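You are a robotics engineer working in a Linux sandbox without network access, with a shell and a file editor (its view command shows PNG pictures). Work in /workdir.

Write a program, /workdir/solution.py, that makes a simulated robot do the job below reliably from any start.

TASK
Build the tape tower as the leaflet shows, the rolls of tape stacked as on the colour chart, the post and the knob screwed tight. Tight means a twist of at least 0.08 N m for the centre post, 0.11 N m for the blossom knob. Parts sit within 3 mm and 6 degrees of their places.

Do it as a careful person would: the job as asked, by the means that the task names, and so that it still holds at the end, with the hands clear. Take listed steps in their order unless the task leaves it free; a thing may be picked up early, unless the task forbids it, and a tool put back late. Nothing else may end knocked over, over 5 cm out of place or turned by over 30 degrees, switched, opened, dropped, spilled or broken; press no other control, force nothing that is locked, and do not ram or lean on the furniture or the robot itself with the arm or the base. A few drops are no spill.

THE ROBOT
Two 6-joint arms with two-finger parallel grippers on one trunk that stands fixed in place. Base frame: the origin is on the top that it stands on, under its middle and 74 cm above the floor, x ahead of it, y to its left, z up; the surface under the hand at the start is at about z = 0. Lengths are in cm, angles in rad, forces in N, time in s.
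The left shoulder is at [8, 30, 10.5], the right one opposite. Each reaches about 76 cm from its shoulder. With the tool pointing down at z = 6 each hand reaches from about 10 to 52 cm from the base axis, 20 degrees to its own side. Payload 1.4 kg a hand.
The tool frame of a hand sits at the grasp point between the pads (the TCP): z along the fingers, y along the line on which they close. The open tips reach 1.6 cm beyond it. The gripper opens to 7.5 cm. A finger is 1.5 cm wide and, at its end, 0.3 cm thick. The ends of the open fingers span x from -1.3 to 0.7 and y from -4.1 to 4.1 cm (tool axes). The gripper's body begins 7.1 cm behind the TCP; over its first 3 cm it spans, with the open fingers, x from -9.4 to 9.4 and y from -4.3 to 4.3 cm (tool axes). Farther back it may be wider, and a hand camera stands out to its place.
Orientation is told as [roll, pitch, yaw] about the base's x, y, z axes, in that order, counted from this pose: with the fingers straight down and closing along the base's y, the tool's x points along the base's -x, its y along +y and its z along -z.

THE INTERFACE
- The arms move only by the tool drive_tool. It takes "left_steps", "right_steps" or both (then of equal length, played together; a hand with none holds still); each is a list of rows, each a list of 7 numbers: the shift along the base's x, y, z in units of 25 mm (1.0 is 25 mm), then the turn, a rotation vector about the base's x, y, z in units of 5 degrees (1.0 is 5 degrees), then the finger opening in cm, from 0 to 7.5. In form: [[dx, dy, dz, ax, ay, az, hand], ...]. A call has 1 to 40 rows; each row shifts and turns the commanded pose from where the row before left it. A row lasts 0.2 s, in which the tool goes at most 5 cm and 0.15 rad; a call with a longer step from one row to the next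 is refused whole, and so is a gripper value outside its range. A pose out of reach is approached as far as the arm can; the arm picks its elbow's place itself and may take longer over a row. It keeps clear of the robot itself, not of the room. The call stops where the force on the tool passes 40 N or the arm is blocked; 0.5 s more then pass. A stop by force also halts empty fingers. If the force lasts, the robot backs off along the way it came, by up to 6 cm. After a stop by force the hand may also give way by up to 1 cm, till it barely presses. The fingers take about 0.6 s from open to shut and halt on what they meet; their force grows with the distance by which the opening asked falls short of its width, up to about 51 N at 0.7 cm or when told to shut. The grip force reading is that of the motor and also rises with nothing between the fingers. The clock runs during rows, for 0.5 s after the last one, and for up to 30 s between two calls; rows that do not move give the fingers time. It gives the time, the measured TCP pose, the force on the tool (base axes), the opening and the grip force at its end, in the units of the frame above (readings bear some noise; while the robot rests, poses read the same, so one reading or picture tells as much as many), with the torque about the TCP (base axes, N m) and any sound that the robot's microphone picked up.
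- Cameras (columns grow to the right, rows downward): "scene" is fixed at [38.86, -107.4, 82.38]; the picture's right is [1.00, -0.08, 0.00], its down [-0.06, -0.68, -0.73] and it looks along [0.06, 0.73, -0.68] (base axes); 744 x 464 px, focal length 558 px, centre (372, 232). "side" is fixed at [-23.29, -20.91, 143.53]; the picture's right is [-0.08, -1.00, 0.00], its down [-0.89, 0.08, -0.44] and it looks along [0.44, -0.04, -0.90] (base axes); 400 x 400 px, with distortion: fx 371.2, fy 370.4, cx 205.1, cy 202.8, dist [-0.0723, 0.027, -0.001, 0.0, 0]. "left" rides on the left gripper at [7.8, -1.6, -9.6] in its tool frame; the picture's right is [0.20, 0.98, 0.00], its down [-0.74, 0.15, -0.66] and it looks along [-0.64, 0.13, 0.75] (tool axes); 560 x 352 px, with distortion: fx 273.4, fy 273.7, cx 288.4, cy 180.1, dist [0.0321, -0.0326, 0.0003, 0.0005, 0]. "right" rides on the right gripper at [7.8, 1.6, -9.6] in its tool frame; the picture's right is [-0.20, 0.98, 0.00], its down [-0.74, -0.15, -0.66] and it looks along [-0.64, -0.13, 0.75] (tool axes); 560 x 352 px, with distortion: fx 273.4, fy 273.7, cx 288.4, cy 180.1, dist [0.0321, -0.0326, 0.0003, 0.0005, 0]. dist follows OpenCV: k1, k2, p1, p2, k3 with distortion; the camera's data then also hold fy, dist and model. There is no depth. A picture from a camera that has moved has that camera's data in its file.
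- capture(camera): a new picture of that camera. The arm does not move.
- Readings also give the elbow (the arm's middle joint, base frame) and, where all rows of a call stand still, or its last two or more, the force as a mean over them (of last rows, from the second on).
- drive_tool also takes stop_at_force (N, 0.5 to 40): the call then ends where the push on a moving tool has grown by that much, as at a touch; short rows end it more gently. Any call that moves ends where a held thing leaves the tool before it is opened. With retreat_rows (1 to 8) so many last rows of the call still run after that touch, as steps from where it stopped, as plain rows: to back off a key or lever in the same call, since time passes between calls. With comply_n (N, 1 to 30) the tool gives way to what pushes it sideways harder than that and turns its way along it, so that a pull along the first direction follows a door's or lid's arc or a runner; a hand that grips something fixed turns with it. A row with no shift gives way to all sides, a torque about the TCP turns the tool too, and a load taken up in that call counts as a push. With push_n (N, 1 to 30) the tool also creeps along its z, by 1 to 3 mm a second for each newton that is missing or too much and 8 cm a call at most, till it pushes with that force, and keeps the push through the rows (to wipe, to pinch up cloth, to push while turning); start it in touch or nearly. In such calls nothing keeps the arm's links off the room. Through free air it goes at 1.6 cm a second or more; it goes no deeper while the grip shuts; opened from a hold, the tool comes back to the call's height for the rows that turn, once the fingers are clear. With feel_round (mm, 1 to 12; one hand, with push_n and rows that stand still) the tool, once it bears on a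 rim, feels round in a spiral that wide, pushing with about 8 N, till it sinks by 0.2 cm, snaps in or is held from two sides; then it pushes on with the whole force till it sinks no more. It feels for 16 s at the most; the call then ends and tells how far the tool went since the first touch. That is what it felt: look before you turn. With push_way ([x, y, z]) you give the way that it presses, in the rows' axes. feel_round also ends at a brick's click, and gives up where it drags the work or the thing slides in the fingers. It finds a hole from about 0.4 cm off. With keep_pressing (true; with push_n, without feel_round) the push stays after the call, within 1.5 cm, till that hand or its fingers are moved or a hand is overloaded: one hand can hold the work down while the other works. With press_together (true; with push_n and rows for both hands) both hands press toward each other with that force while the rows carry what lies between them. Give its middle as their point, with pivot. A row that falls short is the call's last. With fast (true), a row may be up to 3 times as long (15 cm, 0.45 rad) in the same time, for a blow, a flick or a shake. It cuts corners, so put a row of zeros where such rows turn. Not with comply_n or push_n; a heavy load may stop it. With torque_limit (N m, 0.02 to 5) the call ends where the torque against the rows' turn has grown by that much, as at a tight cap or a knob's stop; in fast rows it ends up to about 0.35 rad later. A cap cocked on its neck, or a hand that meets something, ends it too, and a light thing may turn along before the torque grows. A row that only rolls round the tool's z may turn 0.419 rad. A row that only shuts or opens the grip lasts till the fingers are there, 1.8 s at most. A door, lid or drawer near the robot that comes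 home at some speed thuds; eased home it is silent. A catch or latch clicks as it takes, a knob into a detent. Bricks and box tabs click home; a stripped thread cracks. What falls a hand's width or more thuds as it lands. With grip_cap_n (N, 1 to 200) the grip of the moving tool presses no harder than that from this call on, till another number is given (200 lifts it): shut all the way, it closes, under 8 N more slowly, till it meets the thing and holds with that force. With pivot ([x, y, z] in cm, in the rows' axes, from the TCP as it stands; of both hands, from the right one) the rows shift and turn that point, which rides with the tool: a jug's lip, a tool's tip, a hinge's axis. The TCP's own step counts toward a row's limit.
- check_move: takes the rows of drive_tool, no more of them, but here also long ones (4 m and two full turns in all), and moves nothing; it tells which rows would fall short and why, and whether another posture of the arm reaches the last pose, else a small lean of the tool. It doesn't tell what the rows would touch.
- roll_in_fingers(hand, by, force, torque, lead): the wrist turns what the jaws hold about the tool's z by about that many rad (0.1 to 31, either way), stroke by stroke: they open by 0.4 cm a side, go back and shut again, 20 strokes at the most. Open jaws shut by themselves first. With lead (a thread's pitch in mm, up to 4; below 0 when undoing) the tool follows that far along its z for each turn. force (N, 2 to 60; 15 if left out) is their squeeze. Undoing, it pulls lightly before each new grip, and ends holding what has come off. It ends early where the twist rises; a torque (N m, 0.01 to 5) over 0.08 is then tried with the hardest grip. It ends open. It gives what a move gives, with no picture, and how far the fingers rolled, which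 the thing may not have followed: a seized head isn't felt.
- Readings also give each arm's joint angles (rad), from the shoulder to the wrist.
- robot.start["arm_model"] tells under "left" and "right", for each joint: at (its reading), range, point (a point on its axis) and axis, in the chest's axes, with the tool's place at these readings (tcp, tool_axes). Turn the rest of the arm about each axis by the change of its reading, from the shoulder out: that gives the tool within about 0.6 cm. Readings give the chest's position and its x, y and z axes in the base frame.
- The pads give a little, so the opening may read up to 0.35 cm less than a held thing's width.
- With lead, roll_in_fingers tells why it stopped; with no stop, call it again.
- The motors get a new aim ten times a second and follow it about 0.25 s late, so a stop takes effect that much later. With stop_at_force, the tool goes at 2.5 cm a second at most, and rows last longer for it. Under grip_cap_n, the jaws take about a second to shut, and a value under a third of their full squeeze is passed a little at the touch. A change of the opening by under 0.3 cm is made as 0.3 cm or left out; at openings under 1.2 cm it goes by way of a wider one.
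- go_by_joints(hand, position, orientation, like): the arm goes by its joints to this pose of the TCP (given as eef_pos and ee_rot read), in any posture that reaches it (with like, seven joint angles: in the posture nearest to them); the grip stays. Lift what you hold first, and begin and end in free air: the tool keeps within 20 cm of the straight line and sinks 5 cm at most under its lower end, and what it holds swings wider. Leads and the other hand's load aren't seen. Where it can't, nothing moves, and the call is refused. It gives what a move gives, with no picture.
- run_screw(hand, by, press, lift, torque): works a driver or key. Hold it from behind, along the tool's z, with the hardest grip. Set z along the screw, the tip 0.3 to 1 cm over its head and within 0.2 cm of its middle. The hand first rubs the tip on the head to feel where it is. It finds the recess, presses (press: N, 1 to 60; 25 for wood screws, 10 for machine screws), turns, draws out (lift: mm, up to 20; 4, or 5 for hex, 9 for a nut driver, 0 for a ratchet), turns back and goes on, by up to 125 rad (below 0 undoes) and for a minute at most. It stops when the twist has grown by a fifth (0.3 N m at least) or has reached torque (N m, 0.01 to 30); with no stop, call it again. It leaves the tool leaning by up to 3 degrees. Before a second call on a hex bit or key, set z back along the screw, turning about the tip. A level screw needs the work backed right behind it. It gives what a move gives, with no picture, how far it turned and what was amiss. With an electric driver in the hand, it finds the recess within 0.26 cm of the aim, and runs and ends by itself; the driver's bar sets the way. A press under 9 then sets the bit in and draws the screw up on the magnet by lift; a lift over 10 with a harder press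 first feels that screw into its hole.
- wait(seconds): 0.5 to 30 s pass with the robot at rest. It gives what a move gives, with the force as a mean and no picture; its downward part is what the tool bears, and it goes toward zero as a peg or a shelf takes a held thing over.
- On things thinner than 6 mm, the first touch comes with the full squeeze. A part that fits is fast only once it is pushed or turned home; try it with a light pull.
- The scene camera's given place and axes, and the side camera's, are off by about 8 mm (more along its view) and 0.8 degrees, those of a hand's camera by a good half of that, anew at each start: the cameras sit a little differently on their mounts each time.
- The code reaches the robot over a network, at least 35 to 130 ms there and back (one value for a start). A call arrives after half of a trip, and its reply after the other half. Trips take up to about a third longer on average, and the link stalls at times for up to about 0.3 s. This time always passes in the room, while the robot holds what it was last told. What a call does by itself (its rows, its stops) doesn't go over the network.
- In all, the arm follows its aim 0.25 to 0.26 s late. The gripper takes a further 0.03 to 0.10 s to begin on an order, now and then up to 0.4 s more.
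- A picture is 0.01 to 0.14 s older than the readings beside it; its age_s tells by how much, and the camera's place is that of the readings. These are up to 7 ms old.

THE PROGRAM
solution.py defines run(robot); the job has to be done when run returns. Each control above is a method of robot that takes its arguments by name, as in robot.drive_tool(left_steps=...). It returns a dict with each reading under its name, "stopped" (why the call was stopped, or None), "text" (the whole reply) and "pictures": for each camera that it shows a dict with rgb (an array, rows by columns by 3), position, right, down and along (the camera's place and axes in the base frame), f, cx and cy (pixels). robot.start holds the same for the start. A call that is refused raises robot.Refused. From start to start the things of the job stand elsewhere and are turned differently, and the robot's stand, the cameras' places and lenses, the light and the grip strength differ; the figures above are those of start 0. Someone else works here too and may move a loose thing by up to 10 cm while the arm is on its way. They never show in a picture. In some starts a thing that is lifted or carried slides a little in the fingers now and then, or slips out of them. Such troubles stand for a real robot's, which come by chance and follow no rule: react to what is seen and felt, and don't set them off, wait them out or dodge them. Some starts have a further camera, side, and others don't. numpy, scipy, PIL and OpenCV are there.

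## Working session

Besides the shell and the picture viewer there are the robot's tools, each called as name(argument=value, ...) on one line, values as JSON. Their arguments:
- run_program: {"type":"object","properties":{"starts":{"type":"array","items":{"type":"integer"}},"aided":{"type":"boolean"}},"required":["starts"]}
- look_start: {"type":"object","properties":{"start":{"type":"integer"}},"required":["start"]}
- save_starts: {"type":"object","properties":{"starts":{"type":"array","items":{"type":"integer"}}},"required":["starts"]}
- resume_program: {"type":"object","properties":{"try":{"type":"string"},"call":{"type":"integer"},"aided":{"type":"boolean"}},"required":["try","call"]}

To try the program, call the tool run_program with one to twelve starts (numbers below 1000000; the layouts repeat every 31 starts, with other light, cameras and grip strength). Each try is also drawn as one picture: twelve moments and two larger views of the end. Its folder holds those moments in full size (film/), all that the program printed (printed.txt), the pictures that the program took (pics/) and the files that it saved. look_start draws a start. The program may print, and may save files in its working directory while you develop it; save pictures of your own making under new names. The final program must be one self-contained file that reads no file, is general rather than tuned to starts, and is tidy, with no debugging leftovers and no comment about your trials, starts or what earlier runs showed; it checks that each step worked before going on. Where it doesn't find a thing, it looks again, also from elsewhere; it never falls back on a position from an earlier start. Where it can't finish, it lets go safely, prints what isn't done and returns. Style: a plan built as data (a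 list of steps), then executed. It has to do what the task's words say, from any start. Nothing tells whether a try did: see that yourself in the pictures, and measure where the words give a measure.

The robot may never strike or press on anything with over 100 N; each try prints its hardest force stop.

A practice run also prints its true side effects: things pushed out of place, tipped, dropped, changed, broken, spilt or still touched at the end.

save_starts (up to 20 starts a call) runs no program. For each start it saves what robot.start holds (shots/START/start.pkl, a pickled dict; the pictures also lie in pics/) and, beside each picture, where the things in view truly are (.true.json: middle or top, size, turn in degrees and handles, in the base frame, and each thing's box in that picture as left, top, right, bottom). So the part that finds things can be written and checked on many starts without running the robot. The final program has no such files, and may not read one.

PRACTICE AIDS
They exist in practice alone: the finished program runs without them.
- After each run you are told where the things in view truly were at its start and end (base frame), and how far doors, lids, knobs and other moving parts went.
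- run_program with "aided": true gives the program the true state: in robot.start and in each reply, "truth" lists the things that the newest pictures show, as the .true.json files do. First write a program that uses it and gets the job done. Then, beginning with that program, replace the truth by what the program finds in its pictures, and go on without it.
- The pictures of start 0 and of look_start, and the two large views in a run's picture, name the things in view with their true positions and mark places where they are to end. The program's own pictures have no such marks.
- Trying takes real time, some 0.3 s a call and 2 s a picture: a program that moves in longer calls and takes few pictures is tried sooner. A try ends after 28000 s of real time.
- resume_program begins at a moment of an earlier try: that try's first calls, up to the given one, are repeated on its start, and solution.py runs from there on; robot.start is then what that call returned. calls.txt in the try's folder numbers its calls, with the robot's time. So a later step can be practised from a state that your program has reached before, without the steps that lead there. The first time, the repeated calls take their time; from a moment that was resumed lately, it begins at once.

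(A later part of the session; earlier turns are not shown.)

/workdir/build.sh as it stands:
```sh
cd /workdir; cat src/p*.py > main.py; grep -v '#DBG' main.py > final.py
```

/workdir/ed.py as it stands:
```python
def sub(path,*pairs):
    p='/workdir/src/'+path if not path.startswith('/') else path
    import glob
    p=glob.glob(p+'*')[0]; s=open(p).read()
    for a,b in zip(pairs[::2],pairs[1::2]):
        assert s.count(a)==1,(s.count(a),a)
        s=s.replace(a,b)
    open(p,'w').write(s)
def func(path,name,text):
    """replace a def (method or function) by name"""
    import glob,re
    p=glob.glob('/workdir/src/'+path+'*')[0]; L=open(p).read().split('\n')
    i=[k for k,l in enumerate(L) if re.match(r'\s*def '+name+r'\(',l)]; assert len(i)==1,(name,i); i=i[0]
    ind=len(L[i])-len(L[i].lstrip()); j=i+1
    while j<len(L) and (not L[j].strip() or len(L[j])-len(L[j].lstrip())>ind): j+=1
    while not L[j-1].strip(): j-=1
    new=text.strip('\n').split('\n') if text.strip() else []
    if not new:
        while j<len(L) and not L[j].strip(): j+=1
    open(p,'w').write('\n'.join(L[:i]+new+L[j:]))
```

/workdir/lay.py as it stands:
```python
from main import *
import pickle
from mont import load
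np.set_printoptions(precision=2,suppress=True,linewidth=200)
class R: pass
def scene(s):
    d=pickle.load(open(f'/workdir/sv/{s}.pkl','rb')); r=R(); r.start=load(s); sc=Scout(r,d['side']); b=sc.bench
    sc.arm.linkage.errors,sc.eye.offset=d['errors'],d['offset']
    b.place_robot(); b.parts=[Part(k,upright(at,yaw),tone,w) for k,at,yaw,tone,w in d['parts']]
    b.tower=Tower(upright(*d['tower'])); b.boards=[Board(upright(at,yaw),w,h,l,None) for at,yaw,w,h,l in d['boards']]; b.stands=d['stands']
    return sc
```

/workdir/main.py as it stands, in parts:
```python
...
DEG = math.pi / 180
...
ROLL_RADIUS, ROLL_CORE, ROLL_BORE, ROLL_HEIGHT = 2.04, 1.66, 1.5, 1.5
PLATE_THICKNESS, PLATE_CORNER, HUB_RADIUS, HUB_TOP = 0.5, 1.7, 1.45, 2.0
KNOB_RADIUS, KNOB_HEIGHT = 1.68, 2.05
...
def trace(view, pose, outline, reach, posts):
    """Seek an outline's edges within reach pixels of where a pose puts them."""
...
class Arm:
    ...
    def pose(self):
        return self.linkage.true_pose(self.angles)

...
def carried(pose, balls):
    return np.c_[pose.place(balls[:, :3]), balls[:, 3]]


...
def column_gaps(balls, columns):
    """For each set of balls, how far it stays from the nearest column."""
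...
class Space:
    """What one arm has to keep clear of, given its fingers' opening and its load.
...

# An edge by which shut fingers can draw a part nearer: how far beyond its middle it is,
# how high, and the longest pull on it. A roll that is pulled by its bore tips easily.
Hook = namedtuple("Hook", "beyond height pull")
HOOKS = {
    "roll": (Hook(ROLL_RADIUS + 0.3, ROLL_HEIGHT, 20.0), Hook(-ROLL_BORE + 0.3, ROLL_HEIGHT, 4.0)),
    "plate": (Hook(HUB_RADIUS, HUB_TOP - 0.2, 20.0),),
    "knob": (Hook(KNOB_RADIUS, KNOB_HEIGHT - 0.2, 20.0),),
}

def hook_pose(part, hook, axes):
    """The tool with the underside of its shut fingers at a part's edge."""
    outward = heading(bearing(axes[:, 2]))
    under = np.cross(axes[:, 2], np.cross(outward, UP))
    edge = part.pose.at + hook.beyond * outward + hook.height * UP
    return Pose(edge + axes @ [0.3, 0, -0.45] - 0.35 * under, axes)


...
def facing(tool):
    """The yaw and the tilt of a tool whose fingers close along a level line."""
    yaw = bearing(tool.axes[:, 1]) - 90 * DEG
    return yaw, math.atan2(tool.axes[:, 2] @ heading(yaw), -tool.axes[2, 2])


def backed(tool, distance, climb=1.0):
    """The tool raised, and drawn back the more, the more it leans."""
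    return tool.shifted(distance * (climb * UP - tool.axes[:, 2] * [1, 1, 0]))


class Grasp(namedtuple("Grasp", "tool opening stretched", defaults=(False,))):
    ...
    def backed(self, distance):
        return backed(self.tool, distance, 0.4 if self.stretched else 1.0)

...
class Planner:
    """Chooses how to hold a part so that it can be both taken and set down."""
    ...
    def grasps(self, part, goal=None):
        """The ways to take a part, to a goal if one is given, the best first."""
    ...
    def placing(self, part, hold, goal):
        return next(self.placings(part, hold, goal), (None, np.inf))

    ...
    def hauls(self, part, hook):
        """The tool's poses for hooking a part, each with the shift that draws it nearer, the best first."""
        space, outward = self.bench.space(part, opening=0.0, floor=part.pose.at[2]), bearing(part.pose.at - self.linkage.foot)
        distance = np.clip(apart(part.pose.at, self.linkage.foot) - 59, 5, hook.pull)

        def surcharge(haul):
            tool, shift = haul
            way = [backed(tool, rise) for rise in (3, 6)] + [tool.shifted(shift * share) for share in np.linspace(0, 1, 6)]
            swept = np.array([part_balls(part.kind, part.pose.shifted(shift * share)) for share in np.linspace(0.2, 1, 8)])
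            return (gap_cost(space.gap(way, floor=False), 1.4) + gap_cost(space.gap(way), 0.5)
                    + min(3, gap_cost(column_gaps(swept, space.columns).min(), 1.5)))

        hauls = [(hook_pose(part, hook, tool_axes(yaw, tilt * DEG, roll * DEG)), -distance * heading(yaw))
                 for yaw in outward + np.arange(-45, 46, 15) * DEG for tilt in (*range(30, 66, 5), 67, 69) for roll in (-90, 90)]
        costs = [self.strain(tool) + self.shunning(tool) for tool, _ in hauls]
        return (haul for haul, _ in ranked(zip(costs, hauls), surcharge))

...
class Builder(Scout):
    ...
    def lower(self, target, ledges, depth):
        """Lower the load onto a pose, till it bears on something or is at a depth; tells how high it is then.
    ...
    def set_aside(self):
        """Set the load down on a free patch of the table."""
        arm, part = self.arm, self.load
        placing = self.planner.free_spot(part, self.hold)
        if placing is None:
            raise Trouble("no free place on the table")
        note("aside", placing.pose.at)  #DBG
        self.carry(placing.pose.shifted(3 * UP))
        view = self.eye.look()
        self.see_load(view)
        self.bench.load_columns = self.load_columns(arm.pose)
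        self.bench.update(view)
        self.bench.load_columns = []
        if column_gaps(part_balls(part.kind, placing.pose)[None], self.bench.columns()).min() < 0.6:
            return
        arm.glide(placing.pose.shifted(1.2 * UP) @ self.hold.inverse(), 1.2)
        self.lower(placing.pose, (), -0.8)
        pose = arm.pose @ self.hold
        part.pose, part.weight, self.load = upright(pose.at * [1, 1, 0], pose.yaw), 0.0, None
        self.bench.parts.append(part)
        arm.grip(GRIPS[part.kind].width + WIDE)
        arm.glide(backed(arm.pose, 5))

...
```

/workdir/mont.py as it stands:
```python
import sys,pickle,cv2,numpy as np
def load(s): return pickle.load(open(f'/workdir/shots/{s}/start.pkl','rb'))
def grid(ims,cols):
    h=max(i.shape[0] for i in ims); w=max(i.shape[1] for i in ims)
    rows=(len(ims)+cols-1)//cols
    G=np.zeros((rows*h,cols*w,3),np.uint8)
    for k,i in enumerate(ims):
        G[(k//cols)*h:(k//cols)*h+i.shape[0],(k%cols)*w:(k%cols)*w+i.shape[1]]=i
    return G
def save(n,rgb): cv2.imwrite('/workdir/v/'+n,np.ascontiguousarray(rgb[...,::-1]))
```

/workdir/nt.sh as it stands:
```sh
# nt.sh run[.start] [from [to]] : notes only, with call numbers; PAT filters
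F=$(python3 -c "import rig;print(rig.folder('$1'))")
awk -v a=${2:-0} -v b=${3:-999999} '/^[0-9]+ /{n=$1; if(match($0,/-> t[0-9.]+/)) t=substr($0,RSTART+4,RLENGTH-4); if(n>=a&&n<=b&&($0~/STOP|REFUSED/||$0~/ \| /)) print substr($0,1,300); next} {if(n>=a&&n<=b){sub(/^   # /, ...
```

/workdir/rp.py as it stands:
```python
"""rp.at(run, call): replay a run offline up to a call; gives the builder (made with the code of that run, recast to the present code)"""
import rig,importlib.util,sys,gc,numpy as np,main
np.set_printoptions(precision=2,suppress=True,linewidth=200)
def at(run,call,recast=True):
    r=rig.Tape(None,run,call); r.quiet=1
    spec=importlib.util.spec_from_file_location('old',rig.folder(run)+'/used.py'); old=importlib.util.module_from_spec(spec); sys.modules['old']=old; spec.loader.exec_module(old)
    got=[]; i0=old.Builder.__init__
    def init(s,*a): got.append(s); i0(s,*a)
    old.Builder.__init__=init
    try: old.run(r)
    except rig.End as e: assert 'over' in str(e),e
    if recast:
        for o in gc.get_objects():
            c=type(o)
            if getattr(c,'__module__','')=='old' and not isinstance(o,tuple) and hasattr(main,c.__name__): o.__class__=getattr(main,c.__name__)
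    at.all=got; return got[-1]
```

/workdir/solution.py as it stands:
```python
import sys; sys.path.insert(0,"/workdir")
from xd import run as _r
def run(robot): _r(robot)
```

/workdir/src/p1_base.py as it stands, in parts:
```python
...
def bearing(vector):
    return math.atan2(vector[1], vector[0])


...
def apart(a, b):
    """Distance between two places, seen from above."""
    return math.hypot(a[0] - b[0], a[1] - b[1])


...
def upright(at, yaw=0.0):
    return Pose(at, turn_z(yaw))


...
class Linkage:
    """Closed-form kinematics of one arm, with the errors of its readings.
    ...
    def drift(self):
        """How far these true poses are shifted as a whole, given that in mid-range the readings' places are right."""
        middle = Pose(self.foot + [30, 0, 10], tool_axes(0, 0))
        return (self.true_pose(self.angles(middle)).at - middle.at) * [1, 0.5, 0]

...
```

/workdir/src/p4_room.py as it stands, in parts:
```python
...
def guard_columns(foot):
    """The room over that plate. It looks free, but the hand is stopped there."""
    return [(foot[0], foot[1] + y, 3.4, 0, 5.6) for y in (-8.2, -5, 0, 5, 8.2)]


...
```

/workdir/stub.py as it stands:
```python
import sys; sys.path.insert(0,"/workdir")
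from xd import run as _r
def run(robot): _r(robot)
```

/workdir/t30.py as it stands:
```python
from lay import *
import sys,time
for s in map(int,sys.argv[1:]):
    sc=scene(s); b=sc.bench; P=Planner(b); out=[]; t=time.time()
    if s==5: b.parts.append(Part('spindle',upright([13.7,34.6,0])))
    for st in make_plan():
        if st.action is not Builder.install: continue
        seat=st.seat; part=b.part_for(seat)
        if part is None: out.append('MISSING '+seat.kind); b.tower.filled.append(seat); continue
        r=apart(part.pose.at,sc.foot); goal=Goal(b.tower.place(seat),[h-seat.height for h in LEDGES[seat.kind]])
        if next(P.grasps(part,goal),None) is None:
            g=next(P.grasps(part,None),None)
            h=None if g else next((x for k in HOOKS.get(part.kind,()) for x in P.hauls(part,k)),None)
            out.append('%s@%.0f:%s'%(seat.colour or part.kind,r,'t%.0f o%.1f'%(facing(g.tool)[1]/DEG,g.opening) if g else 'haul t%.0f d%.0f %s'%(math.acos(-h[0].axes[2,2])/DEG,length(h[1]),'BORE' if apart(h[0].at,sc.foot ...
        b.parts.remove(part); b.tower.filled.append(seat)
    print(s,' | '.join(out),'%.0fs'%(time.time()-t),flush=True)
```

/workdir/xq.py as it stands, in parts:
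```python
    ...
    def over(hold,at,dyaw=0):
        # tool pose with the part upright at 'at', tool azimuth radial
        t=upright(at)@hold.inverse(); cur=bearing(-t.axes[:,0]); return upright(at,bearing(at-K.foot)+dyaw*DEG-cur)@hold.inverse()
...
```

```bash
cd /workdir; export OMP_NUM_THREADS=1 OPENBLAS_NUM_THREADS=1; cat tr.sh | head -5; cat > t73.py <<'E'
from lay import *
for s in (2,3,4,5,6,8,9,15,16,17,21,24,26,28,30):
    sc=scene(s); b=sc.bench; P=Planner(b); out=[]
    for p in b.parts:
        r=apart(p.pose.at,sc.foot)
        if r<14.5:
            g=next(P.grasps(p),None)
            if g is None: out.append('%.0f NONE'%r); continue
            sp=Space(sc.eye,b.guards,[],opening=g.opening); hand=np.array([carried(g.backed(d),sp.hand) for d in (0,1.2,2.5,5)])
            out.append('r%.0f spin%.0f t%.0f o%.1f guard %.1f'%(r,((facing(g.tool)[0]-bearing(p.pose.at-sc.foot))/DEG+180)%360-180,facing(g.tool)[1]/DEG,g.opening,column_gaps(hand,b.guards).min()))
    print(s,out)
E
python3 t73.py
```

```text
# tr.sh run[.start] fromcall [tocall]
F=$(python3 -c "import rig;print(rig.folder('$1'))")
sed -n "/^$2 /,/^${3:-999999} /p" $F/trace.txt | sed 's/capture camera=.*/cap/' | sed -e 's/drive_tool [rl]=//; s/, / /g' | tr '\n' '@' | sed 's/@   # / #/g; s/@/\n/g' | cut -c1-${W:-230}
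2 ['r14 spin-30 t10 o6.6 guard 2.8']
3 ['r13 spin-60 t5 o6.6 guard 1.1', 'r13 spin45 t5 o6.6 guard 3.6']
4 ['r12 spin45 t5 o6.6 guard 3.6']
5 ['r12 spin45 t5 o6.6 guard 3.6', 'r13 spin-45 t-20 o6.6 guard 0.4']
6 ['r12 spin-60 t0 o6.6 guard 2.7', 'r10 spin45 t-5 o6.6 guard 2.1']
8 ['r13 spin-60 t5 o6.6 guard 0.8', 'r13 spin30 t0 o6.6 guard 4.3']
9 ['r14 spin15 t0 o6.6 guard 0.9']
15 ['r12 spin-45 t5 o6.6 guard 3.8']
16 ['r10 spin-45 t-5 o6.6 guard 3.7']
17 ['r9 spin45 t-10 o6.6 guard 4.6']
21 ['r10 spin45 t-5 o6.6 guard 5.0']
24 ['r12 spin45 t5 o6.6 guard 2.4']
26 ['r12 spin45 t5 o6.6 guard 3.0']
28 ['r13 spin-45 t5 o6.6 guard 2.6']
30 ['r13 spin-45 t5 o6.6 guard 2.2']
```

```bash
cd /workdir; export OMP_NUM_THREADS=1 OPENBLAS_NUM_THREADS=1; sed -i 's/foot\[1\] + y, 3.4, 0, 5.6)/foot[1] + y, 3.9, 0, 5.8)/' src/p4_room.py; sh build.sh; python3 t73.py | grep -E "^(3|5|8|9|6) "; sed -i 's|^sed -n "/^$2 /,/^${3:-999999} /p" $F/trace.txt|awk -v a=$2 -v b=${3:-$2} '"'"'/^[0-9]+ /{n=$1} n>=a\&\&n<=b'"'"' $F/trace.txt|' tr.sh; sh tr.sh 48.80 396 410 | cut -c1-190 | head -20; sh nt.sh 48.111 | grep -A12 -m1 haul | cut -c1-150
```

```text
3 ['r13 spin-60 t0 o6.6 guard 1.1', 'r13 spin45 t5 o6.6 guard 3.4']
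5 ['r12 spin45 t5 o6.6 guard 3.4', 'r13 spin-45 t-20 o6.6 guard 0.4']
6 ['r12 spin-60 t0 o6.6 guard 2.7', 'r10 spin45 t-5 o6.6 guard 1.8']
8 ['r13 spin-45 t-20 o6.6 guard 1.5', 'r13 spin30 t0 o6.6 guard 4.1']
9 ['r14 spin-30 t-5 o6.6 guard 1.0']
396 n1 d[-0.03 0.08 -0.31] r[0.2 0.1 0.2] w0.0 -> t474.2 [46.33 23.15 6.03] F[0.3 -0.3 1.1] T[0.0 0.04 0.02] w3.98/14.5 #low [0.06 0.02 0.11] 0.55 #REST orange 0.11 [-0.06  0.  ]
397 n3 d[0.0 0.0 0.0] r[0.0 0.0 0.0] w5.1 -> t475.5 [46.37 23.14 5.89] F[-0.1 0.2 -0.3] T[0.02 0.0 -0.02] w5.09/0.0
398 n6 d[0.05 -0.08 8.94] r[-0.4 -0.3 0.1] w5.1 -> t477.3 [46.22 23.17 14.72] F[-1.8 -0.3 -1.8] T[0.0 -0.05 0.06] w5.09/0.1
399 cap #CONFIRM orange [0.03 0.01 0.15] 0.1 0.81 29 #DONE stack the orange roll at the back left
400 check_move l=n7 d[34.01 11.56 -11.25] r[-59.9 -54.1 78.6] w0.0 #haul roll [81.19 35.07 -0.  ] [-3.99 -0.27 -0.  ] [ 0.92  0.06 -0.39] [-1.45 -0.4   2.  ]
401 n20 d[28.49 11.16 -5.35] r[-59.7 -54.4 78.5] w0.0 -> t482.2 [74.92 34.24 9.72] F[-1.6 -0.5 0.6] T[0.03 0.01 -0.02] w0.0/0.1
402 cap #hover True [-0.16 -0.02 -0.14]
403 n4 d[4.45 0.31 -5.07] r[-0.0 -0.0 -0.0] w0.0 -> t483.8 [79.22 34.55 4.64] F[-11.9 -2.7 1.4] T[0.01 -0.11 -0.04] w0.0/0.1
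404 n2 d[0.97 0.14 -1.26] r[-0.3 0.2 0.1] w0.0 -> t484.8 [80.3 34.92 3.46] F[-7.0 -0.3 1.1] T[0.04 -0.05 -0.01] w0.0/0.0
405 n1 d[-1.11 -0.29 -0.1] r[0.2 0.5 -0.3] w0.0 -> t485.6 [79.42 34.75 3.53] F[10.2 1.7 -1.7] T[0.01 0.12 0.02] w0.0/0.0 #drag [0.24 0.13 0.15] [10.2 1.7 -1.7]
406 n2 d[-1.22 -0.19 -0.19] r[-0.1 0.8 -0.0] w0.0 -> t486.5 [78.25 34.54 3.53] F[5.0 0.7 0.8] T[0.03 0.0 0.01] w0.0/0.2 #drag [ 0.05 -0.02  0.18] [5.0 0.7 0.8]
407 n1 d[-1.05 -0.05 -0.21] r[0.2 0.2 0.0] w0.0 -> t487.3 [77.32 34.41 3.63] F[5.5 0.8 -0.1] T[0.02 -0.01 -0.04] w0.0/0.0 #drag [ 0.13 -0.08  0.3 ] [5.5 0.8 -0.1]
408 n1 d[-1.12 0.02 -0.33] r[0.2 0.6 -0.2] w0.0 -> t488.1 [76.11 34.38 2.74] F[6.0 0.2 -1.1] T[0.0 0.01 0.0] w0.0/0.0 #drag [-0.11 -0.05 -0.56] [6.0 0.2 -1.1]
409 n4 d[-4.23 -0.2 5.41] r[0.1 -1.8 0.2] w0.0 -> t489.4 [71.5 33.86 7.08] F[5.3 0.6 -1.1] T[-0.01 0.01 0.05] w0.0/0.0
410 check_move l=n4 d[-18.02 8.68 11.16] r[61.6 46.2 -44.6] w0.0
261 haul roll [77.78 34.33 0] [-3.79 -1.27 0] [.82 .27 -.5] [-1.44 -.16 2.03]
263 hover False [. . .]
264 haul roll [77.78 34.33 0] [-3.79 -1.27 0] [.82 .27 -.5] [-1.44 -.16 2.03]
266 hover False [. . .]
267 haul roll [77.78 34.33 0] [-3.79 -1.27 0] [.82 .27 -.5] [-1.44 -.16 2.03]
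269 hover False [. . .]
270 haul roll [77.78 34.33 0] [-3.79 -1.27 0] [.82 .27 -.5] [-1.44 -.16 2.03]
272 hover False [. . .]
273 fetch roll [62.39 39.5 .09] r 57 [9.55 30.] 6.6
275 hover True [-.06 -.03 .11]
278 near [.14 . -.01] .65 124 [-.22 -.06 .09] .89 102
281 hold [.13 -.04 .73]
282 aside [54. 39. .]
```

```bash
cd /workdir; export OMP_NUM_THREADS=1 OPENBLAS_NUM_THREADS=1; cat > /tmp/e.py <<'E'
from ed import *
sub('p7','''# An edge by which shut fingers can draw a part nearer: how far beyond its middle it is,
# how high, and the longest pull on it. A roll that is pulled by its bore tips easily.
Hook = namedtuple("Hook", "beyond height pull")
HOOKS = {
    "roll": (Hook(ROLL_RADIUS + 0.3, ROLL_HEIGHT, 20.0), Hook(-ROLL_BORE + 0.3, ROLL_HEIGHT, 4.0)),
    "plate": (Hook(HUB_RADIUS, HUB_TOP - 0.2, 20.0),),
    "knob": (Hook(KNOB_RADIUS, KNOB_HEIGHT - 0.2, 20.0),),
}''','''# A place on which shut fingers bear to draw a part nearer: how far beyond and beside its middle
# it is, how high, and the longest pull on it. A part that is drawn by its near side tips over.
Hook = namedtuple("Hook", "beyond beside height pull")
HOOKS = {
    "roll": (Hook(ROLL_RADIUS + 0.3, 0, ROLL_HEIGHT, 20.0), Hook(0, ROLL_BORE, ROLL_HEIGHT - 0.1, 4.0)),
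    "plate": (Hook(HUB_RADIUS, 0, HUB_TOP - 0.2, 20.0),),
    "knob": (Hook(KNOB_RADIUS, 0, KNOB_HEIGHT - 0.2, 20.0),),
}''','axes @ [0.3, 0, -0.45]','axes @ [0.3 + hook.beside, 0, -0.45]')
E
PYTHONPATH=/workdir:$PYTHONPATH python3 /tmp/e.py; sh build.sh; grep -n "ROLL_BORE.*=" src/p1*; python3 t30.py 18; sed -n 1,60p xd.py; echo '["48.80",399]' > resume.json
cat > hook.py <<'E'
def hook(b,plan,r):
    b.bench.guards=[]
    return plan[:1]
E
```

```text
31:ROLL_RADIUS, ROLL_CORE, ROLL_BORE, ROLL_HEIGHT = 2.04, 1.66, 1.5, 1.5
18 spindle@65:t45 o5.2 | yellow@76:haul t67 d4 BORE | grey@61:haul t45 d5  4s
import sys; sys.path.insert(0,'/workdir')
import main,rig,numpy as np,traceback,gc,json,importlib.util,os
np.set_printoptions(precision=2,suppress=True,linewidth=200)
def catch_up(r,run):
    """replay the tape with the code that made it, then hand the state to the present code"""
    spec=importlib.util.spec_from_file_location('old',rig.folder(run)+'/used.py'); old=importlib.util.module_from_spec(spec); sys.modules['old']=old; spec.loader.exec_module(old)
    old.note=r.note; now={}; c0=old.carry_out
    def co(b,step): now.update(b=b,name=step.name); return c0(b,step)
    old.carry_out=co; robot,r.robot=r.robot,None
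    try: old.run(r)
    except rig.End as e: assert 'over' in str(e),e
    r.robot=robot; r.n-=1; r.note('SWITCH')
    for o in gc.get_objects():
        c=type(o)
        if getattr(c,'__module__','')=='old' and not isinstance(o,tuple) and hasattr(main,c.__name__): o.__class__=getattr(main,c.__name__)
    b=now['b']
    if not hasattr(b.eye,'latest'): b.eye.latest=b.eye.views[-1]; b.eye.stop_learning()
    plan=main.make_plan(); k=[s.name for s in plan].index(now['name'])
    return b,plan[k:]
def run(robot):
    r=robot if isinstance(robot,rig.Tape) else rig.wrap(robot)
    main.note=r.note
    try:
        if r.robot and len(r.past)>1:
            b,plan=catch_up(r,json.load(open('/workdir/resume.json'))[0])
            if os.path.exists('/workdir/hook.py'):
                import hook; plan=hook.hook(b,plan,r)
            return main.execute(b,plan)
        return main.run(r)
    except Exception: r.note('CRASH',traceback.format_exc()); raise
```

resume_program(try="048_start80", call=399)

```text
start 80: the program ran to its end; ended at 1327 s after 497 calls; force stops 0; side effects: none; picture: runs/054_start80/film.png
truly, at the start (base frame, cm): wooden spindle middle [64.4, 26.9, 3.8], turned -119.0 degrees; wooden spindle middle [44.4, 35.4, 3.8], turned -36.0 degrees; wooden spindle middle [72.0, 35.5, 3.8], turned 101.0 degrees; red tape roll middle [63.5, 39.4, 0.8], turned -50.0 degrees; orange tape roll middle [49.7, 7.5, 0.8], turned -144.0 degrees; yellow tape roll middle [82.4, 35.0, 0.8], turned 162.0 degrees; white tape roll middle [54.2, 28.1, 0.8], turned 22.0 degrees; blue tape roll middle [27.9, 39.0, 0.8], turned -150.0 degrees; teal tape roll middle [45.9, 43.5, 0.8], turned 52.0 degrees; green tape roll middle [18.3, 24.4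, 0.8], turned -2.0 degrees; grey tape roll middle [63.1, 54.1, 0.8], turned -93.0 degrees; black tape roll middle [59.4, 20.8, 0.8], turned -116.0 degrees; brown tape roll middle [20.9, 10.9, 0.8], turned -129.0 degrees; purple tape roll middle [33.3, 48.2, 0.8], turned -1.0 degrees; pink tape roll middle [31.8, -7.8, 0.8], turned 55.0 degrees; pink top plate middle [23.3, -1.4, 1.0], turned 45.0 degrees
truly, at the end (base frame, cm): wooden spindle middle [40.4, 17.3, 5.8], turned -123.0 degrees; wooden spindle middle [46.3, 23.2, 5.8], turned -54.0 degrees; wooden spindle middle [38.3, 25.3, 5.8], turned 91.0 degrees; red tape roll middle [46.3, 23.1, 2.8], turned -54.0 degrees; orange tape roll middle [46.5, 23.2, 4.3], turned -127.0 degrees; yellow tape roll middle [70.1, 31.4, 2.1], turned 118.0 degrees; white tape roll middle [54.2, 28.1, 0.8], turned 22.0 degrees; blue tape roll middle [27.9, 39.0, 0.8], turned -150.0 degrees; teal tape roll middle [45.9, 43.5, 0.8], turned 52.0 degrees; green tape roll middle [18.3, 24.4, 0.8], turned -2.0 degrees; grey tape roll middle [63.1, 54.1, 0.8], turned -93.0 degrees; black tape roll middle [59.4, 20.8, 0.8], turned -116.0 degrees; brown tape roll middle [20.9, 10.9, 0.8], turned -129.0 degrees; purple tape roll middle [33.3, 48.2, 0.8], turned -1.0 degrees; pink tape roll middle [31.8, -7.8, 0.8], turned 55.0 degrees; pink top plate middle [23.3, -1.4, 1.0], turned 45.0 degrees
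Trouble while trying to set a spindle on the front peg: the part can't be reached
Trouble while trying to stack the yellow roll at the back left: the part is nowhere to be seen
Trouble while trying to stack the yellow roll at the back left: the part is nowhere to be seen
Trouble while trying to stack the yellow roll at the back left: the part is nowhere to be seen
Trouble while trying to stack the yellow roll at the back left: the part is nowhere to be seen
Trouble while trying to stack the yellow roll at the back left: the part is nowhere to be seen
Trouble while trying to stack the yellow roll at the back left: the part is nowhere to be seen
```

```bash
cd /workdir; sh nt.sh 54.80 399 | cut -c1-150 | head -50
```

```text
399 CONFIRM orange [.03 .01 .15] .1 .81 29
399 DONE stack the orange roll at the back left
399 SWITCH
400 haul roll [81.19 35.07 0] [-3.99 -.27 0] [.92 .06 -.39] [-.16 -1.81 1.9]
402 hover True [-.17 -.02 -.14]
408 drag [.28 -.15 .17] [5.6, .0, 2.9]
409 drag [-.03 -.18 .18] [8.3, 1.0, .9]
410 drag [.11 -.07 .15] [-1.2, -1.0, 2.8]
411 drag [.1 .01 .13] [5.6, .8, 1.2]
416 haul roll [79.17 34.89 0] [-13.56 -4.62 0] [.88 .3 -.36] [2.03 .38 1.99]
418 hover True [-.02 -.31 -.08]
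421 drag [.37 .05 .06] [7.7, .1, -1.5]
422 drag [.1 .02 .13] [11.2, 1.9, -2.2]
423 drag [.05 .19 .13] [6.6, -.4, -.3]
424 drag [.03 .07 .17] [5.0, 1.1, -.5]
425 drag [.08 .1 .11] [4.3, .0, -.4]
426 drag [-.06 -.08 .19] [4.1, .2, -2.2]
427 drag [.03 -.02 -.11] [7.4, .7, -.4]
428 drag [.07 -.01 -.06] [7.1, 1.3, -2.2]
429 drag [-.04 -.02 -.02] [4.1, -.5, -1.0]
430 drag [.11 -.07 .] [3.1, .0, -.1]
431 drag [-.1 -.1 .07] [6.0, .3, -2.1]
432 drag [.06 .23 .05] [4.3, .4, -.6]
433 drag [.02 .11 .05] [2.2, .2, 1.0]
434 drag [.09 -.07 .16] [3.8, .5, .3]
435 drag [-.13 -.22 -.7] [2.4, .0, .3]
509 TROUBLE stack the yellow roll at the back left the part is nowhere to be seen
513 overlook [40.45 21.73 0] 14.5 .60 147
585 TROUBLE stack the yellow roll at the back left the part is nowhere to be seen
589 overlook [40.52 21.74 -.06] 14.6 .65 159
661 TROUBLE stack the yellow roll at the back left the part is nowhere to be seen
665 overlook [40.49 21.7 -.03] 14.5 .64 158
737 TROUBLE stack the yellow roll at the back left the part is nowhere to be seen
741 overlook [40.52 21.76 -.06] 14.5 .65 151
813 TROUBLE stack the yellow roll at the back left the part is nowhere to be seen
817 overlook [40.56 21.85 -.06] 14.7 .67 155
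890 TROUBLE stack the yellow roll at the back left the part is nowhere to be seen
894 overlook [40.43 21.79 -.03] 14.6 .60 139
```

```bash
cd /workdir; cat > t74.py <<'E'
import glob,re,numpy as np
np.set_printoptions(precision=1,suppress=True,linewidth=200)
V=lambda s:np.array([float(x) for x in s.split()])
for d in sorted(glob.glob('runs/0[2-9]*_start*')):
    try: L=[l[5:] for l in open(d+'/trace.txt') if l.startswith('   # ') and l[5:9] in('haul','fetc','drag','hove','TROU')]
    except: continue
    for i,l in enumerate(L):
        if l.startswith('haul') and i+2<len(L) and L[i+2].startswith('drag'):
            v=[V(x) for x in re.findall(r'\[(.*?)\]',l)]; z=[]; j=i+2
            while j<len(L) and L[j].startswith('drag'): z.append(V(re.search(r'\[(.*?)\]',L[j])[1])[2]); j+=1
            if j>=len(L) or L[j].startswith('TROU'): e='lost'
            else:
                p=V(re.search(r'\[(.*?)\]',L[j])[1]); e='moved %.1f'%np.linalg.norm((p-v[0])[:2])
            print(d[5:],l.split()[1],'tilt %.0f pull %.1f'%(np.degrees(np.arccos(-v[2][2])),np.linalg.norm(v[1])),'off',v[3] if len(v)>3 else '',e,'z %.2f %.2f'%(np.mean(z),min(z)))
E
python3 t74.py | head -50
```

```text
036_start44 roll tilt 60 pull 10.3 off [ 2.  -0.8  2. ] moved 9.6 z 0.19 0.00
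036_start58 roll tilt 65 pull 11.0 off [2.1 0.1 2. ] moved 7.0 z 0.05 -0.12
037_start33 roll tilt 60 pull 5.8 off [ 1.1 -1.9  2. ] moved 4.5 z 0.03 -0.10
037_start33 roll tilt 50 pull 5.0 off [ 1.2 -1.9  2.1] moved 3.8 z 0.13 -0.03
037_start33 roll tilt 50 pull 5.0 off [1.8 1.3 2.1] moved 4.3 z 0.10 -0.10
037_start35 knob tilt 55 pull 5.6 off [ 1.2 -0.9  2.4] moved 5.0 z -0.06 -0.17
037_start75 roll tilt 60 pull 10.0 off [ 2.  -0.8  2. ] moved 2.8 z -0.06 -0.76
039_start42 roll tilt 60 pull 8.4 off [2.1 0.5 2. ] moved 6.3 z 0.05 -0.28
039_start42 roll tilt 50 pull 5.0 off [2.  1.1 2.1] moved 4.9 z 0.11 0.03
039_start45 plate tilt 55 pull 7.7 off [1.2 0.5 2.3] moved 8.3 z 0.27 0.22
040_start51 plate tilt 55 pull 8.7 off [ 1.  -0.8  2.3] moved 8.8 z 0.19 0.13
041_start58 roll tilt 65 pull 10.5 off [ 2.1 -0.4  2. ] moved 5.1 z -0.04 -0.31
041_start59 roll tilt 55 pull 10.4 off [2.2 0.1 2. ] moved 6.5 z 0.02 -0.26
041_start59 roll tilt 45 pull 5.0 off [2.2 0.6 2.1] moved 4.5 z 0.10 -0.07
041_start60 plate tilt 65 pull 10.2 off [1.1 0.4 2.3] moved 9.9 z 0.14 0.05
041_start61 roll tilt 60 pull 8.8 off [2.1 0.4 2. ] moved 5.5 z 0.03 -0.29
043_start40 roll tilt 60 pull 8.7 off [1.9 1.1 2. ] moved 7.2 z -0.13 -0.40
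043_start40 roll tilt 55 pull 5.0 off [1.6 1.5 2. ] moved 12.1 z -0.10 -0.43
047_start40 roll tilt 60 pull 9.2 off [1.9 1.1 2. ] moved 6.7 z -0.01 -0.32
048_start102 roll tilt 65 pull 9.3 off [1.8 1.1 2. ] moved 6.7 z 0.03 -0.28
048_start102 roll tilt 40 pull 5.0 off [0.9 2.1 2.1] moved 4.9 z 0.08 -0.11
048_start102 roll tilt 55 pull 5.0 off [1.6 1.5 2. ] moved 5.9 z 0.12 0.05
048_start102 roll tilt 40 pull 5.0 off [1.8 1.5 2.1] moved 5.4 z 0.10 0.03
048_start111 roll tilt 69 pull 4.0 off [-1.5 -0.4  2. ] moved 3.3 z 0.22 0.07
048_start111 roll tilt 67 pull 13.7 off [2.  0.4 2. ] moved 12.8 z 0.12 -0.02
048_start111 roll tilt 45 pull 5.0 off [ 1.8 -1.4  2.1] moved 4.8 z 0.05 -0.01
048_start111 roll tilt 50 pull 5.0 off [ 2.2 -0.6  2.1] moved 5.2 z 0.12 0.05
048_start71 roll tilt 60 pull 9.1 off [1.9 1.1 2. ] moved 6.8 z 0.06 -0.04
048_start71 roll tilt 45 pull 5.0 off [1.7 1.5 2.1] moved 4.2 z 0.15 0.10
048_start80 roll tilt 67 pull 4.0 off [-1.4 -0.4  2. ] lost z 0.02 -0.56
049_start71 roll tilt 60 pull 9.1 off [1.9 1.1 2. ] moved 6.8 z 0.06 -0.04
049_start71 roll tilt 45 pull 5.0 off [1.7 1.5 2.1] moved 4.2 z 0.15 0.10
050_start71 roll tilt 60 pull 9.1 off [1.9 1.1 2. ] moved 6.8 z 0.06 -0.04
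050_start71 roll tilt 45 pull 5.0 off [1.7 1.5 2.1] moved 4.2 z 0.15 0.10
051_start71 roll tilt 60 pull 9.1 off [1.9 1.1 2. ] moved 6.8 z 0.06 -0.04
051_start71 roll tilt 45 pull 5.0 off [1.7 1.5 2.1] moved 4.2 z 0.15 0.10
052_start71 roll tilt 60 pull 9.1 off [1.9 1.1 2. ] moved 6.8 z 0.06 -0.04
052_start71 roll tilt 45 pull 5.0 off [1.7 1.5 2.1] moved 4.2 z 0.15 0.10
053_start71 roll tilt 60 pull 9.1 off [1.9 1.1 2. ] moved 6.8 z 0.06 -0.04
053_start71 roll tilt 45 pull 5.0 off [1.7 1.5 2.1] moved 4.2 z 0.15 0.10
054_start80 roll tilt 67 pull 4.0 off [-0.2 -1.8  1.9] moved 2.0 z 0.16 0.13
054_start80 roll tilt 69 pull 14.3 off [2.  0.4 2. ] lost z 0.02 -0.70
```

```bash
cd /workdir; export OMP_NUM_THREADS=1 OPENBLAS_NUM_THREADS=1; cat > /tmp/e.py <<'E'
from ed import *
sub('p7','''how high, and the longest pull on it. A part that is drawn by its near side tips over.''','''how high, and the longest pull on it. If they slip to its near side, a roll tips over.''',
'(Hook(ROLL_RADIUS + 0.3, 0, ROLL_HEIGHT, 20.0), Hook(0, ROLL_BORE, ROLL_HEIGHT - 0.1, 4.0))','(Hook(ROLL_RADIUS + 0.3, 0, ROLL_HEIGHT - 0.25, 4.0), Hook(0, ROLL_BORE, ROLL_HEIGHT - 0.2, 3.0))',
'np.clip(apart(part.pose.at, self.linkage.foot) - 59, 5, hook.pull)','min(max(apart(part.pose.at, self.linkage.foot) - 59, 5), hook.pull)')
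E
PYTHONPATH=/workdir:$PYTHONPATH python3 /tmp/e.py; sh build.sh; python3 t30.py 18 9 27 13
```

```text
18 spindle@65:t45 o5.2 | yellow@76:haul t67 d3 BORE | grey@61:haul t45 d4  5s
9 spindle@74:NONE | yellow@66:t45 o6.6 7s
27 red@64:t45 o6.6 | black@66:t45 o6.6 | purple@70:haul t67 d4  5s
13 green@69:haul t65 d4  7s
```

resume_program(try="048_start80", call=399)

```text
start 80: the program ran to its end; ended at 628 s after 114 calls; force stops 0; side effects: none; picture: runs/055_start80/film.png
truly, at the start (base frame, cm): wooden spindle middle [64.4, 26.9, 3.8], turned -119.0 degrees; wooden spindle middle [44.4, 35.4, 3.8], turned -36.0 degrees; wooden spindle middle [72.0, 35.5, 3.8], turned 101.0 degrees; red tape roll middle [63.5, 39.4, 0.8], turned -50.0 degrees; orange tape roll middle [49.7, 7.5, 0.8], turned -144.0 degrees; yellow tape roll middle [82.4, 35.0, 0.8], turned 162.0 degrees; white tape roll middle [54.2, 28.1, 0.8], turned 22.0 degrees; blue tape roll middle [27.9, 39.0, 0.8], turned -150.0 degrees; teal tape roll middle [45.9, 43.5, 0.8], turned 52.0 degrees; green tape roll middle [18.3, 24.4, 0.8], turned -2.0 degrees; grey tape roll middle [63.1, 54.1, 0.8], turned -93.0 degrees; black tape roll middle [59.4, 20.8, 0.8], turned -116.0 degrees; brown tape roll middle [20.9, 10.9, 0.8], turned -129.0 degrees; purple tape roll middle [33.3, 48.2, 0.8], turned -1.0 degrees; pink tape roll middle [31.8, -7.8, 0.8], turned 55.0 degrees; pink top plate middle [23.3, -1.4, 1.0], turned 45.0 degrees
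truly, at the end (base frame, cm): wooden spindle middle [40.4, 17.3, 5.8], turned -123.0 degrees; wooden spindle middle [46.3, 23.2, 5.8], turned -54.0 degrees; wooden spindle middle [38.3, 25.3, 5.8], turned 91.0 degrees; red tape roll middle [46.3, 23.1, 2.8], turned -54.0 degrees; orange tape roll middle [46.3, 23.2, 4.3], turned -127.0 degrees; yellow tape roll middle [46.1, 23.2, 5.8], turned 141.0 degrees; white tape roll middle [54.2, 28.1, 0.8], turned 22.0 degrees; blue tape roll middle [27.9, 39.0, 0.8], turned -150.0 degrees; teal tape roll middle [45.9, 43.5, 0.8], turned 52.0 degrees; green tape roll middle [18.3, 24.4, 0.8], turned -2.0 degrees; grey tape roll middle [63.1, 54.1, 0.8], turned -93.0 degrees; black tape roll middle [59.4, 20.8, 0.8], turned -116.0 degrees; brown tape roll middle [20.9, 10.9, 0.8], turned -129.0 degrees; purple tape roll middle [33.3, 48.2, 0.8], turned -1.0 degrees; pink tape roll middle [31.8, -7.8, 0.8], turned 55.0 degrees; pink top plate middle [23.3, -1.4, 1.0], turned 45.0 degrees
Trouble while trying to set a spindle on the front peg: the part can't be reached
```

```bash
cd /workdir; NOT=" low | inhand | tower " sh nt.sh 55.80 399 | cut -c1-120 | head -50
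```

```text
399 CONFIRM orange [.03 .01 .15] .1 .81 29
399 DONE stack the orange roll at the back left
399 SWITCH
400 haul roll [81.19 35.07 0] [-2.99 -.2 0] [.92 .06 -.39] [-.16 -1.81 1.8]
402 hover True [-.14 .04 -.19]
408 drag [.35 0 .5] [10.0, 1.2, .9]
409 drag [.09 -.32 .23] [5.8, .1, 2.5]
410 drag [.18 -.11 .24] [6.5, 1.3, 1.1]
411 drag [.08 -.03 .2] [6.0, .9, 2.2]
416 haul roll [77.67 34.83 0] [-3.99 -.27 0] [.92 .06 -.39] [2.08 -.16 1.75]
418 hover True [-.02 -.34 -.1]
421 drag [.41 -.05 .3] [12.2, 1.9, -1.1]
422 drag [.12 .16 .31] [10.7, .7, -.9]
423 drag [.14 -.13 .26] [7.3, 1.5, .5]
424 drag [.1 -.02 .32] [5.6, .9, .2]
429 haul roll [73.57 33.94 0] [-3.92 .81 0] [.85 -.18 -.5] [2.02 -.72 1.78]
431 hover True [-.2 .11 -.02]
435 drag [.23 -.09 .15] [4.4, -.1, .8]
436 drag [.13 -.01 .11] [-6.5, -1.1, 1.9]
437 drag [.11 .06 .22] [-1.2, -1.6, 1.4]
438 drag [.1 .1 .25] [5.8, .7, .3]
443 haul roll [69.42 34.69 0] [-3.6 1.74 0] [.74 -.36 -.57] [1.83 -1.21 1.79]
445 hover True [-.26 .22 .11]
448 drag [.41 -.16 .17] [9.9, 3.5, -.6]
449 drag [.04 -.23 .23] [10.9, 3.0, .4]
450 drag [-.05 -.02 .18] [4.3, .3, 1.1]
451 drag [.13 -.05 .18] [2.8, .9, 1.5]
452 drag [.01 .01 .14] [-3.4, -2.0, 1.6]
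457 fetch yellow [64.93 36.49 .] r 59 [6.28 30.] 6.6
459 hover True [-.02 .14 .02]
462 near [-.03 .07 .05] .78 149 [.09 .03 -.04] .86 99
465 hold [-.27 .14 .86]
466 aside [54. 39. .]
481 fetch yellow [54.11 38.92 0] r 49 [10.51 10.] 6.6
483 hover True [-.17 -.01 .34]
486 near [.33 .13 -.6] .38 71 [-.12 -.05 .09] .45 52
490 hold [0 .09 .9]
510 REST yellow -.12 [-.06 .]
513 CONFIRM yellow [-.06 -.02 -.19] .1 .77 27
513 DONE stack the yellow roll at the back left
```

```bash
cd /workdir; rm -f hook.py; NOT=" low | inhand | tower " sh nt.sh 48.80 225 330 | cut -c1-150 | head -40
```

```text
225 hold [-.08 .11 -.22]
244 REST spindle -.06 [-.06 .]
247 CONFIRM spindle [0 0 -.04] .1 .74 32
247 DONE set a spindle on the back left peg
248 fetch spindle [63.21 26.9 0] r 57 [-3.11 30.] 5.2
250 hover True [.04 .03 -.04]
253 near [.16 .02 -.22] .58 60 [-.08 -.03 .04] .75 39
256 hold [-.09 .04 -.33]
274 REST spindle -.13 [-.06 .]
277 CONFIRM spindle [0 0 -.04] .1 .76 39
277 DONE set a spindle on the back right peg
278 fetch spindle [70.72 35.56 0] r 65 [4.91 45.] 5.2
280 hover True [-.03 -.03 -.05]
283 near [.17 .02 -.12] .59 52 [.01 .02 -.01] .78 40
286 hold [-.02 .11 .04]
287 aside [48. 36. .]
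297 TROUBLE set a spindle on the front peg the part can't be reached
302 overlook [40.48 21.73 -.04] 14.8 .77 148
303 fetch spindle [48.02 35.96 0] r 42 [8.07 15.] 5.2
305 hover True [.52 .21 -.12]
308 near [.01 .05 -.03] .68 71 [-.01 .01 .01] .75 39
311 hold [-.15 -.08 -.13]
329 REST spindle .18 [-.06 .]
```

```bash
cd /workdir; export OMP_NUM_THREADS=1 OPENBLAS_NUM_THREADS=1; cat > t75.py <<'E'
import rp; from main import *
b=rp.at('48.80',295)
print([(p.kind,p.pose.at,round(p.weight)) for p in b.bench.parts if p.kind!='roll'], b.load)
E
python3 t75.py; sh tr.sh 48.80 287 298 | cut -c1-150
```

```text
[('plate', array([21.49, -0.8 ,  0.  ]), 10246), ('knob', array([53.22, 16.  ,  0.  ]), 2329), ('spindle', array([75.76, 86.41,  0.  ]), 156), ('spindle', array([48.02, 35.96, -0.  ]), 0)] None
287 n4 d[-3.01 -0.16 4.02] r[-0.2 0.2 0.0] w0.0 -> t372.9 [68.89 35.37 9.62] F[10.1 1.0 1.9] T[0.0 0.07 0.03] w2.59/20.5 #aside [48. 36.  0.]
288 n9 d[-20.02 0.82 -1.02] r[0.0 0.2 3.6] w0.0 -> t375.3 [48.87 36.19 8.79] F[4.2 -0.3 0.4] T[-0.02 0.08 0.0] w2.59/20.1
289 cap #inhand [ 0.19 -0.01 -0.  ] [-0.   0.2 -0. ] 0.22 8 [ 0.21  0.   -0.09] [0.1 1.7 0. ] 0.30 11
290 n2 d[0.0 0.01 -1.8] r[0.0 0.0 0.0] w0.0 -> t376.7 [48.89 36.36 7.53] F[0.2 -0.4 1.2] T[-0.02 0.02 0.0] w2.59/20.6
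291 n1 d[0.18 -0.09 -0.71] r[0.0 0.2 0.0] w0.0 -> t377.5 [49.01 36.29 6.57] F[2.7 1.0 -0.5] T[0.01 0.04 0.03] w2.59/20.7 #low [-0.15 -0.    0.27] -0.2
292 n1 d[0.06 -0.02 -0.3] r[0.2 -0.8 0.0] w0.0 -> t378.3 [49.22 36.28 6.44] F[0.4 0.8 -0.1] T[-0.02 0.04 -0.02] w2.59/21.2 #low [0.18 0.02 0.12] -0.08
293 n1 d[-0.15 -0.01 -0.32] r[-0.1 0.4 -0.3] w0.0 -> t379.1 [49.06 36.22 6.17] F[-0.5 0.1 0.2] T[0.04 0.01 0.04] w2.59/20.7 #low [ 0.   -0.04 -0.14] -
294 n1 d[0.01 0.05 -0.31] r[-0.1 0.2 -0.0] w0.0 -> t379.8 [49.01 36.27 5.78] F[-0.1 0.2 0.1] T[0.0 0.04 0.0] w2.59/20.7 #low [-0.07  0.   -0.53] -0.10
295 n1 d[0.06 0.0 -0.31] r[-0.1 0.0 -0.0] w0.0 -> t380.6 [49.11 36.23 5.51] F[-0.7 0.0 0.9] T[0.01 0.04 0.0] w2.59/20.9 #low [ 0.02 -0.04 -0.8 ] -0.06
296 n3 d[0.0 0.0 0.0] r[0.0 0.0 0.0] w5.2 -> t382.0 [49.09 36.25 5.5] F[-0.7 0.4 0.1] T[0.02 -0.01 0.02] w5.21/0.0
297 n4 d[-3.69 -0.48 4.93] r[0.0 -0.0 0.3] w5.2 -> t383.3 [45.66 35.88 10.51] F[2.9 0.6 -0.3] T[0.01 -0.07 0.09] w5.21/0.1 #TROUBLE set a spindle on t
298 n3 d[0.0 0.0 0.0] r[0.0 0.0 0.0] w6.4 -> t385.3 [45.67 35.84 10.5] F[0.4 -0.9 0.5] T[-0.01 0.0 0.02] w6.41/0.0
```

```bash
cd /workdir; sed -n 1,94p src/p5_bench.py; grep -n "weight" src/p2* | head
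```

```text
# ------------------------------------------------------ what lies on the table

@dataclass(eq=False)
class Part:
    """A loose part, with the sum of what the pictures have told of it."""
    kind: str
    pose: Pose
    tone: np.ndarray = None
    weight: float = 0.0
    doubts: int = 0
    view: View = None

    @property
    def columns(self):
        return part_columns(self.kind, self.pose)

    def add(self, seen, view):
        if apart(seen.pose.at, self.pose.at) > 1.2:
            self.weight = 0.0
        share = seen.weight / (seen.weight + self.weight)
        shift, period = seen.pose.at - self.pose.at, KINDS[self.kind].period
        spin = wrapped(seen.pose.yaw - self.pose.yaw, period) if period else 0.0
        self.pose = self.pose.turned(UP * spin * share).shifted(shift * share)
        if seen.tone is not None:
            self.tone = self.tone + (seen.tone - self.tone) * share
        self.weight, self.doubts, self.view = self.weight + seen.weight, 0, view


# A place in the tower: the kind of part that goes there, its peg (None for the
# middle), the height of the part's foot at home, and a roll's colour.
Seat = namedtuple("Seat", "kind peg height colour", defaults=(None,))


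def seat_outline(seat):
    return outline_of(seat.kind, seat.colour and np.array(TAPES[seat.colour]))


class Tower:
    """The base and what has been built on it. Its x axis points to the back left peg."""

    def __init__(self, pose):
        self.pose = upright(pose.at, wrapped(pose.yaw - 60 * DEG, 120 * DEG) + 60 * DEG)
        self.filled = []

    @staticmethod
    def local(seat):
        return Pose((0 if seat.peg is None else peg_place(seat.peg)) + UP * seat.height)

    def place(self, seat):
        return self.pose @ self.local(seat)

    def columns(self, without=None):
        return part_columns("base", self.pose) + [column for seat in self.filled if seat != without
                                                  for column in part_columns(seat.kind, self.place(seat))]

    def outline(self, eye):
        """The edges that the tower shows of its base, bare pegs, post, spindles, and its plate or else its topmost rolls."""
        pieces = [(None, disc_outline(eye))]
        pieces += [(None, peg_outline(eye, peg_place(k))) for k in range(3) if all(s.peg != k for s in self.filled)]
        covered = any(seat.kind == "plate" for seat in self.filled)
        topmost = {seat.peg: seat for seat in self.filled if seat.colour and not covered}
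        for seat in self.filled:
            if seat.kind in ("post", "spindle", "plate") or seat in topmost.values():
                at = self.local(seat).at
                edges = seat_outline(seat)(eye - at)
                pieces.append((seat, edges._replace(points=edges.points + at)))
        shown = []
        for own, edges in pieces:
            others = [column for seat in self.filled if seat != own for column in part_columns(seat.kind, self.local(seat))]
            shown.append(only(edges, ~hidden(eye, edges.points, others)))
        return joined(*shown)

    def track(self, view, posts, steady):
        """Fit the tower anew to a picture; tells whether it shows. If steady, it can only have shifted a little."""
        spread = freedom(0.4, 0.05, 0.004, 0.006 if steady else 0.06)
        for guess in itertools.chain([self.pose], () if steady else self._elsewhere(view)):
            found = fit([view], guess, self.outline, spread, posts, (10, 6, 4, 2.5, 2))
            if found.count > 75 and not steady:
                found = fit([view], found.pose, self.outline, freedom(0.4, 0.2, 0.004, 0.06), posts, (2.5, 2))
            if found.share > 0.35 and found.count > (10 if steady else 18 if guess is self.pose else 45):
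                self.pose = upright(found.pose.at, found.pose.yaw)
                self.last = found[1:]  #DBG
                return True
        return False

    def _elsewhere(self, view):
        for guess in first_guesses(view, "base")[:3]:
            if apart(guess.at, self.pose.at) < 14:
                for spin in (0, -12, 12, -24, 24):
                    yield upright(guess.at, self.pose.yaw + spin * DEG)


252:            weights = 1 / (1 + (misses / scale) ** 2) ** 2
253:            step = np.linalg.solve(slopes.T @ (slopes * weights[:, None]) + stiffness,
254:                                   slopes.T @ (weights * misses) + stiffness @ np.concatenate(pose.to(prior)))
405:Sighting = namedtuple("Sighting", "pose weight tone")
440:# places on it and next to it, with weights for paper, print, warmth and pinkness.
463:            weights = (-1, 0, *(hue / length(hue) / 0.6 * (length(hue) > 0.3)))
464:            marks += [(on_board(lean, 7.4 * (1 - peg) + across, up + along), weights)
486:    points, weights = map(np.array, zip(*board.marks))
490:        values = np.array([np.clip((view.sample(view.project(places), image) * weights).sum(-1), -1, 1)
```

```bash
cd /workdir; cat > /tmp/e.py <<'E'
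from ed import *
sub('p8','self.lower(placing.pose, (), -0.8)','self.lower(placing.pose, (), -1.5)',
'upright(pose.at * [1, 1, 0], pose.yaw), 0.0, None','upright(pose.at * [1, 1, 0], pose.yaw), 500.0, None')
E
PYTHONPATH=/workdir:$PYTHONPATH python3 /tmp/e.py; sh build.sh; cp stub.py solution.py; ls hook.py
```

```text
ls: cannot access 'hook.py': No such file or directory
```

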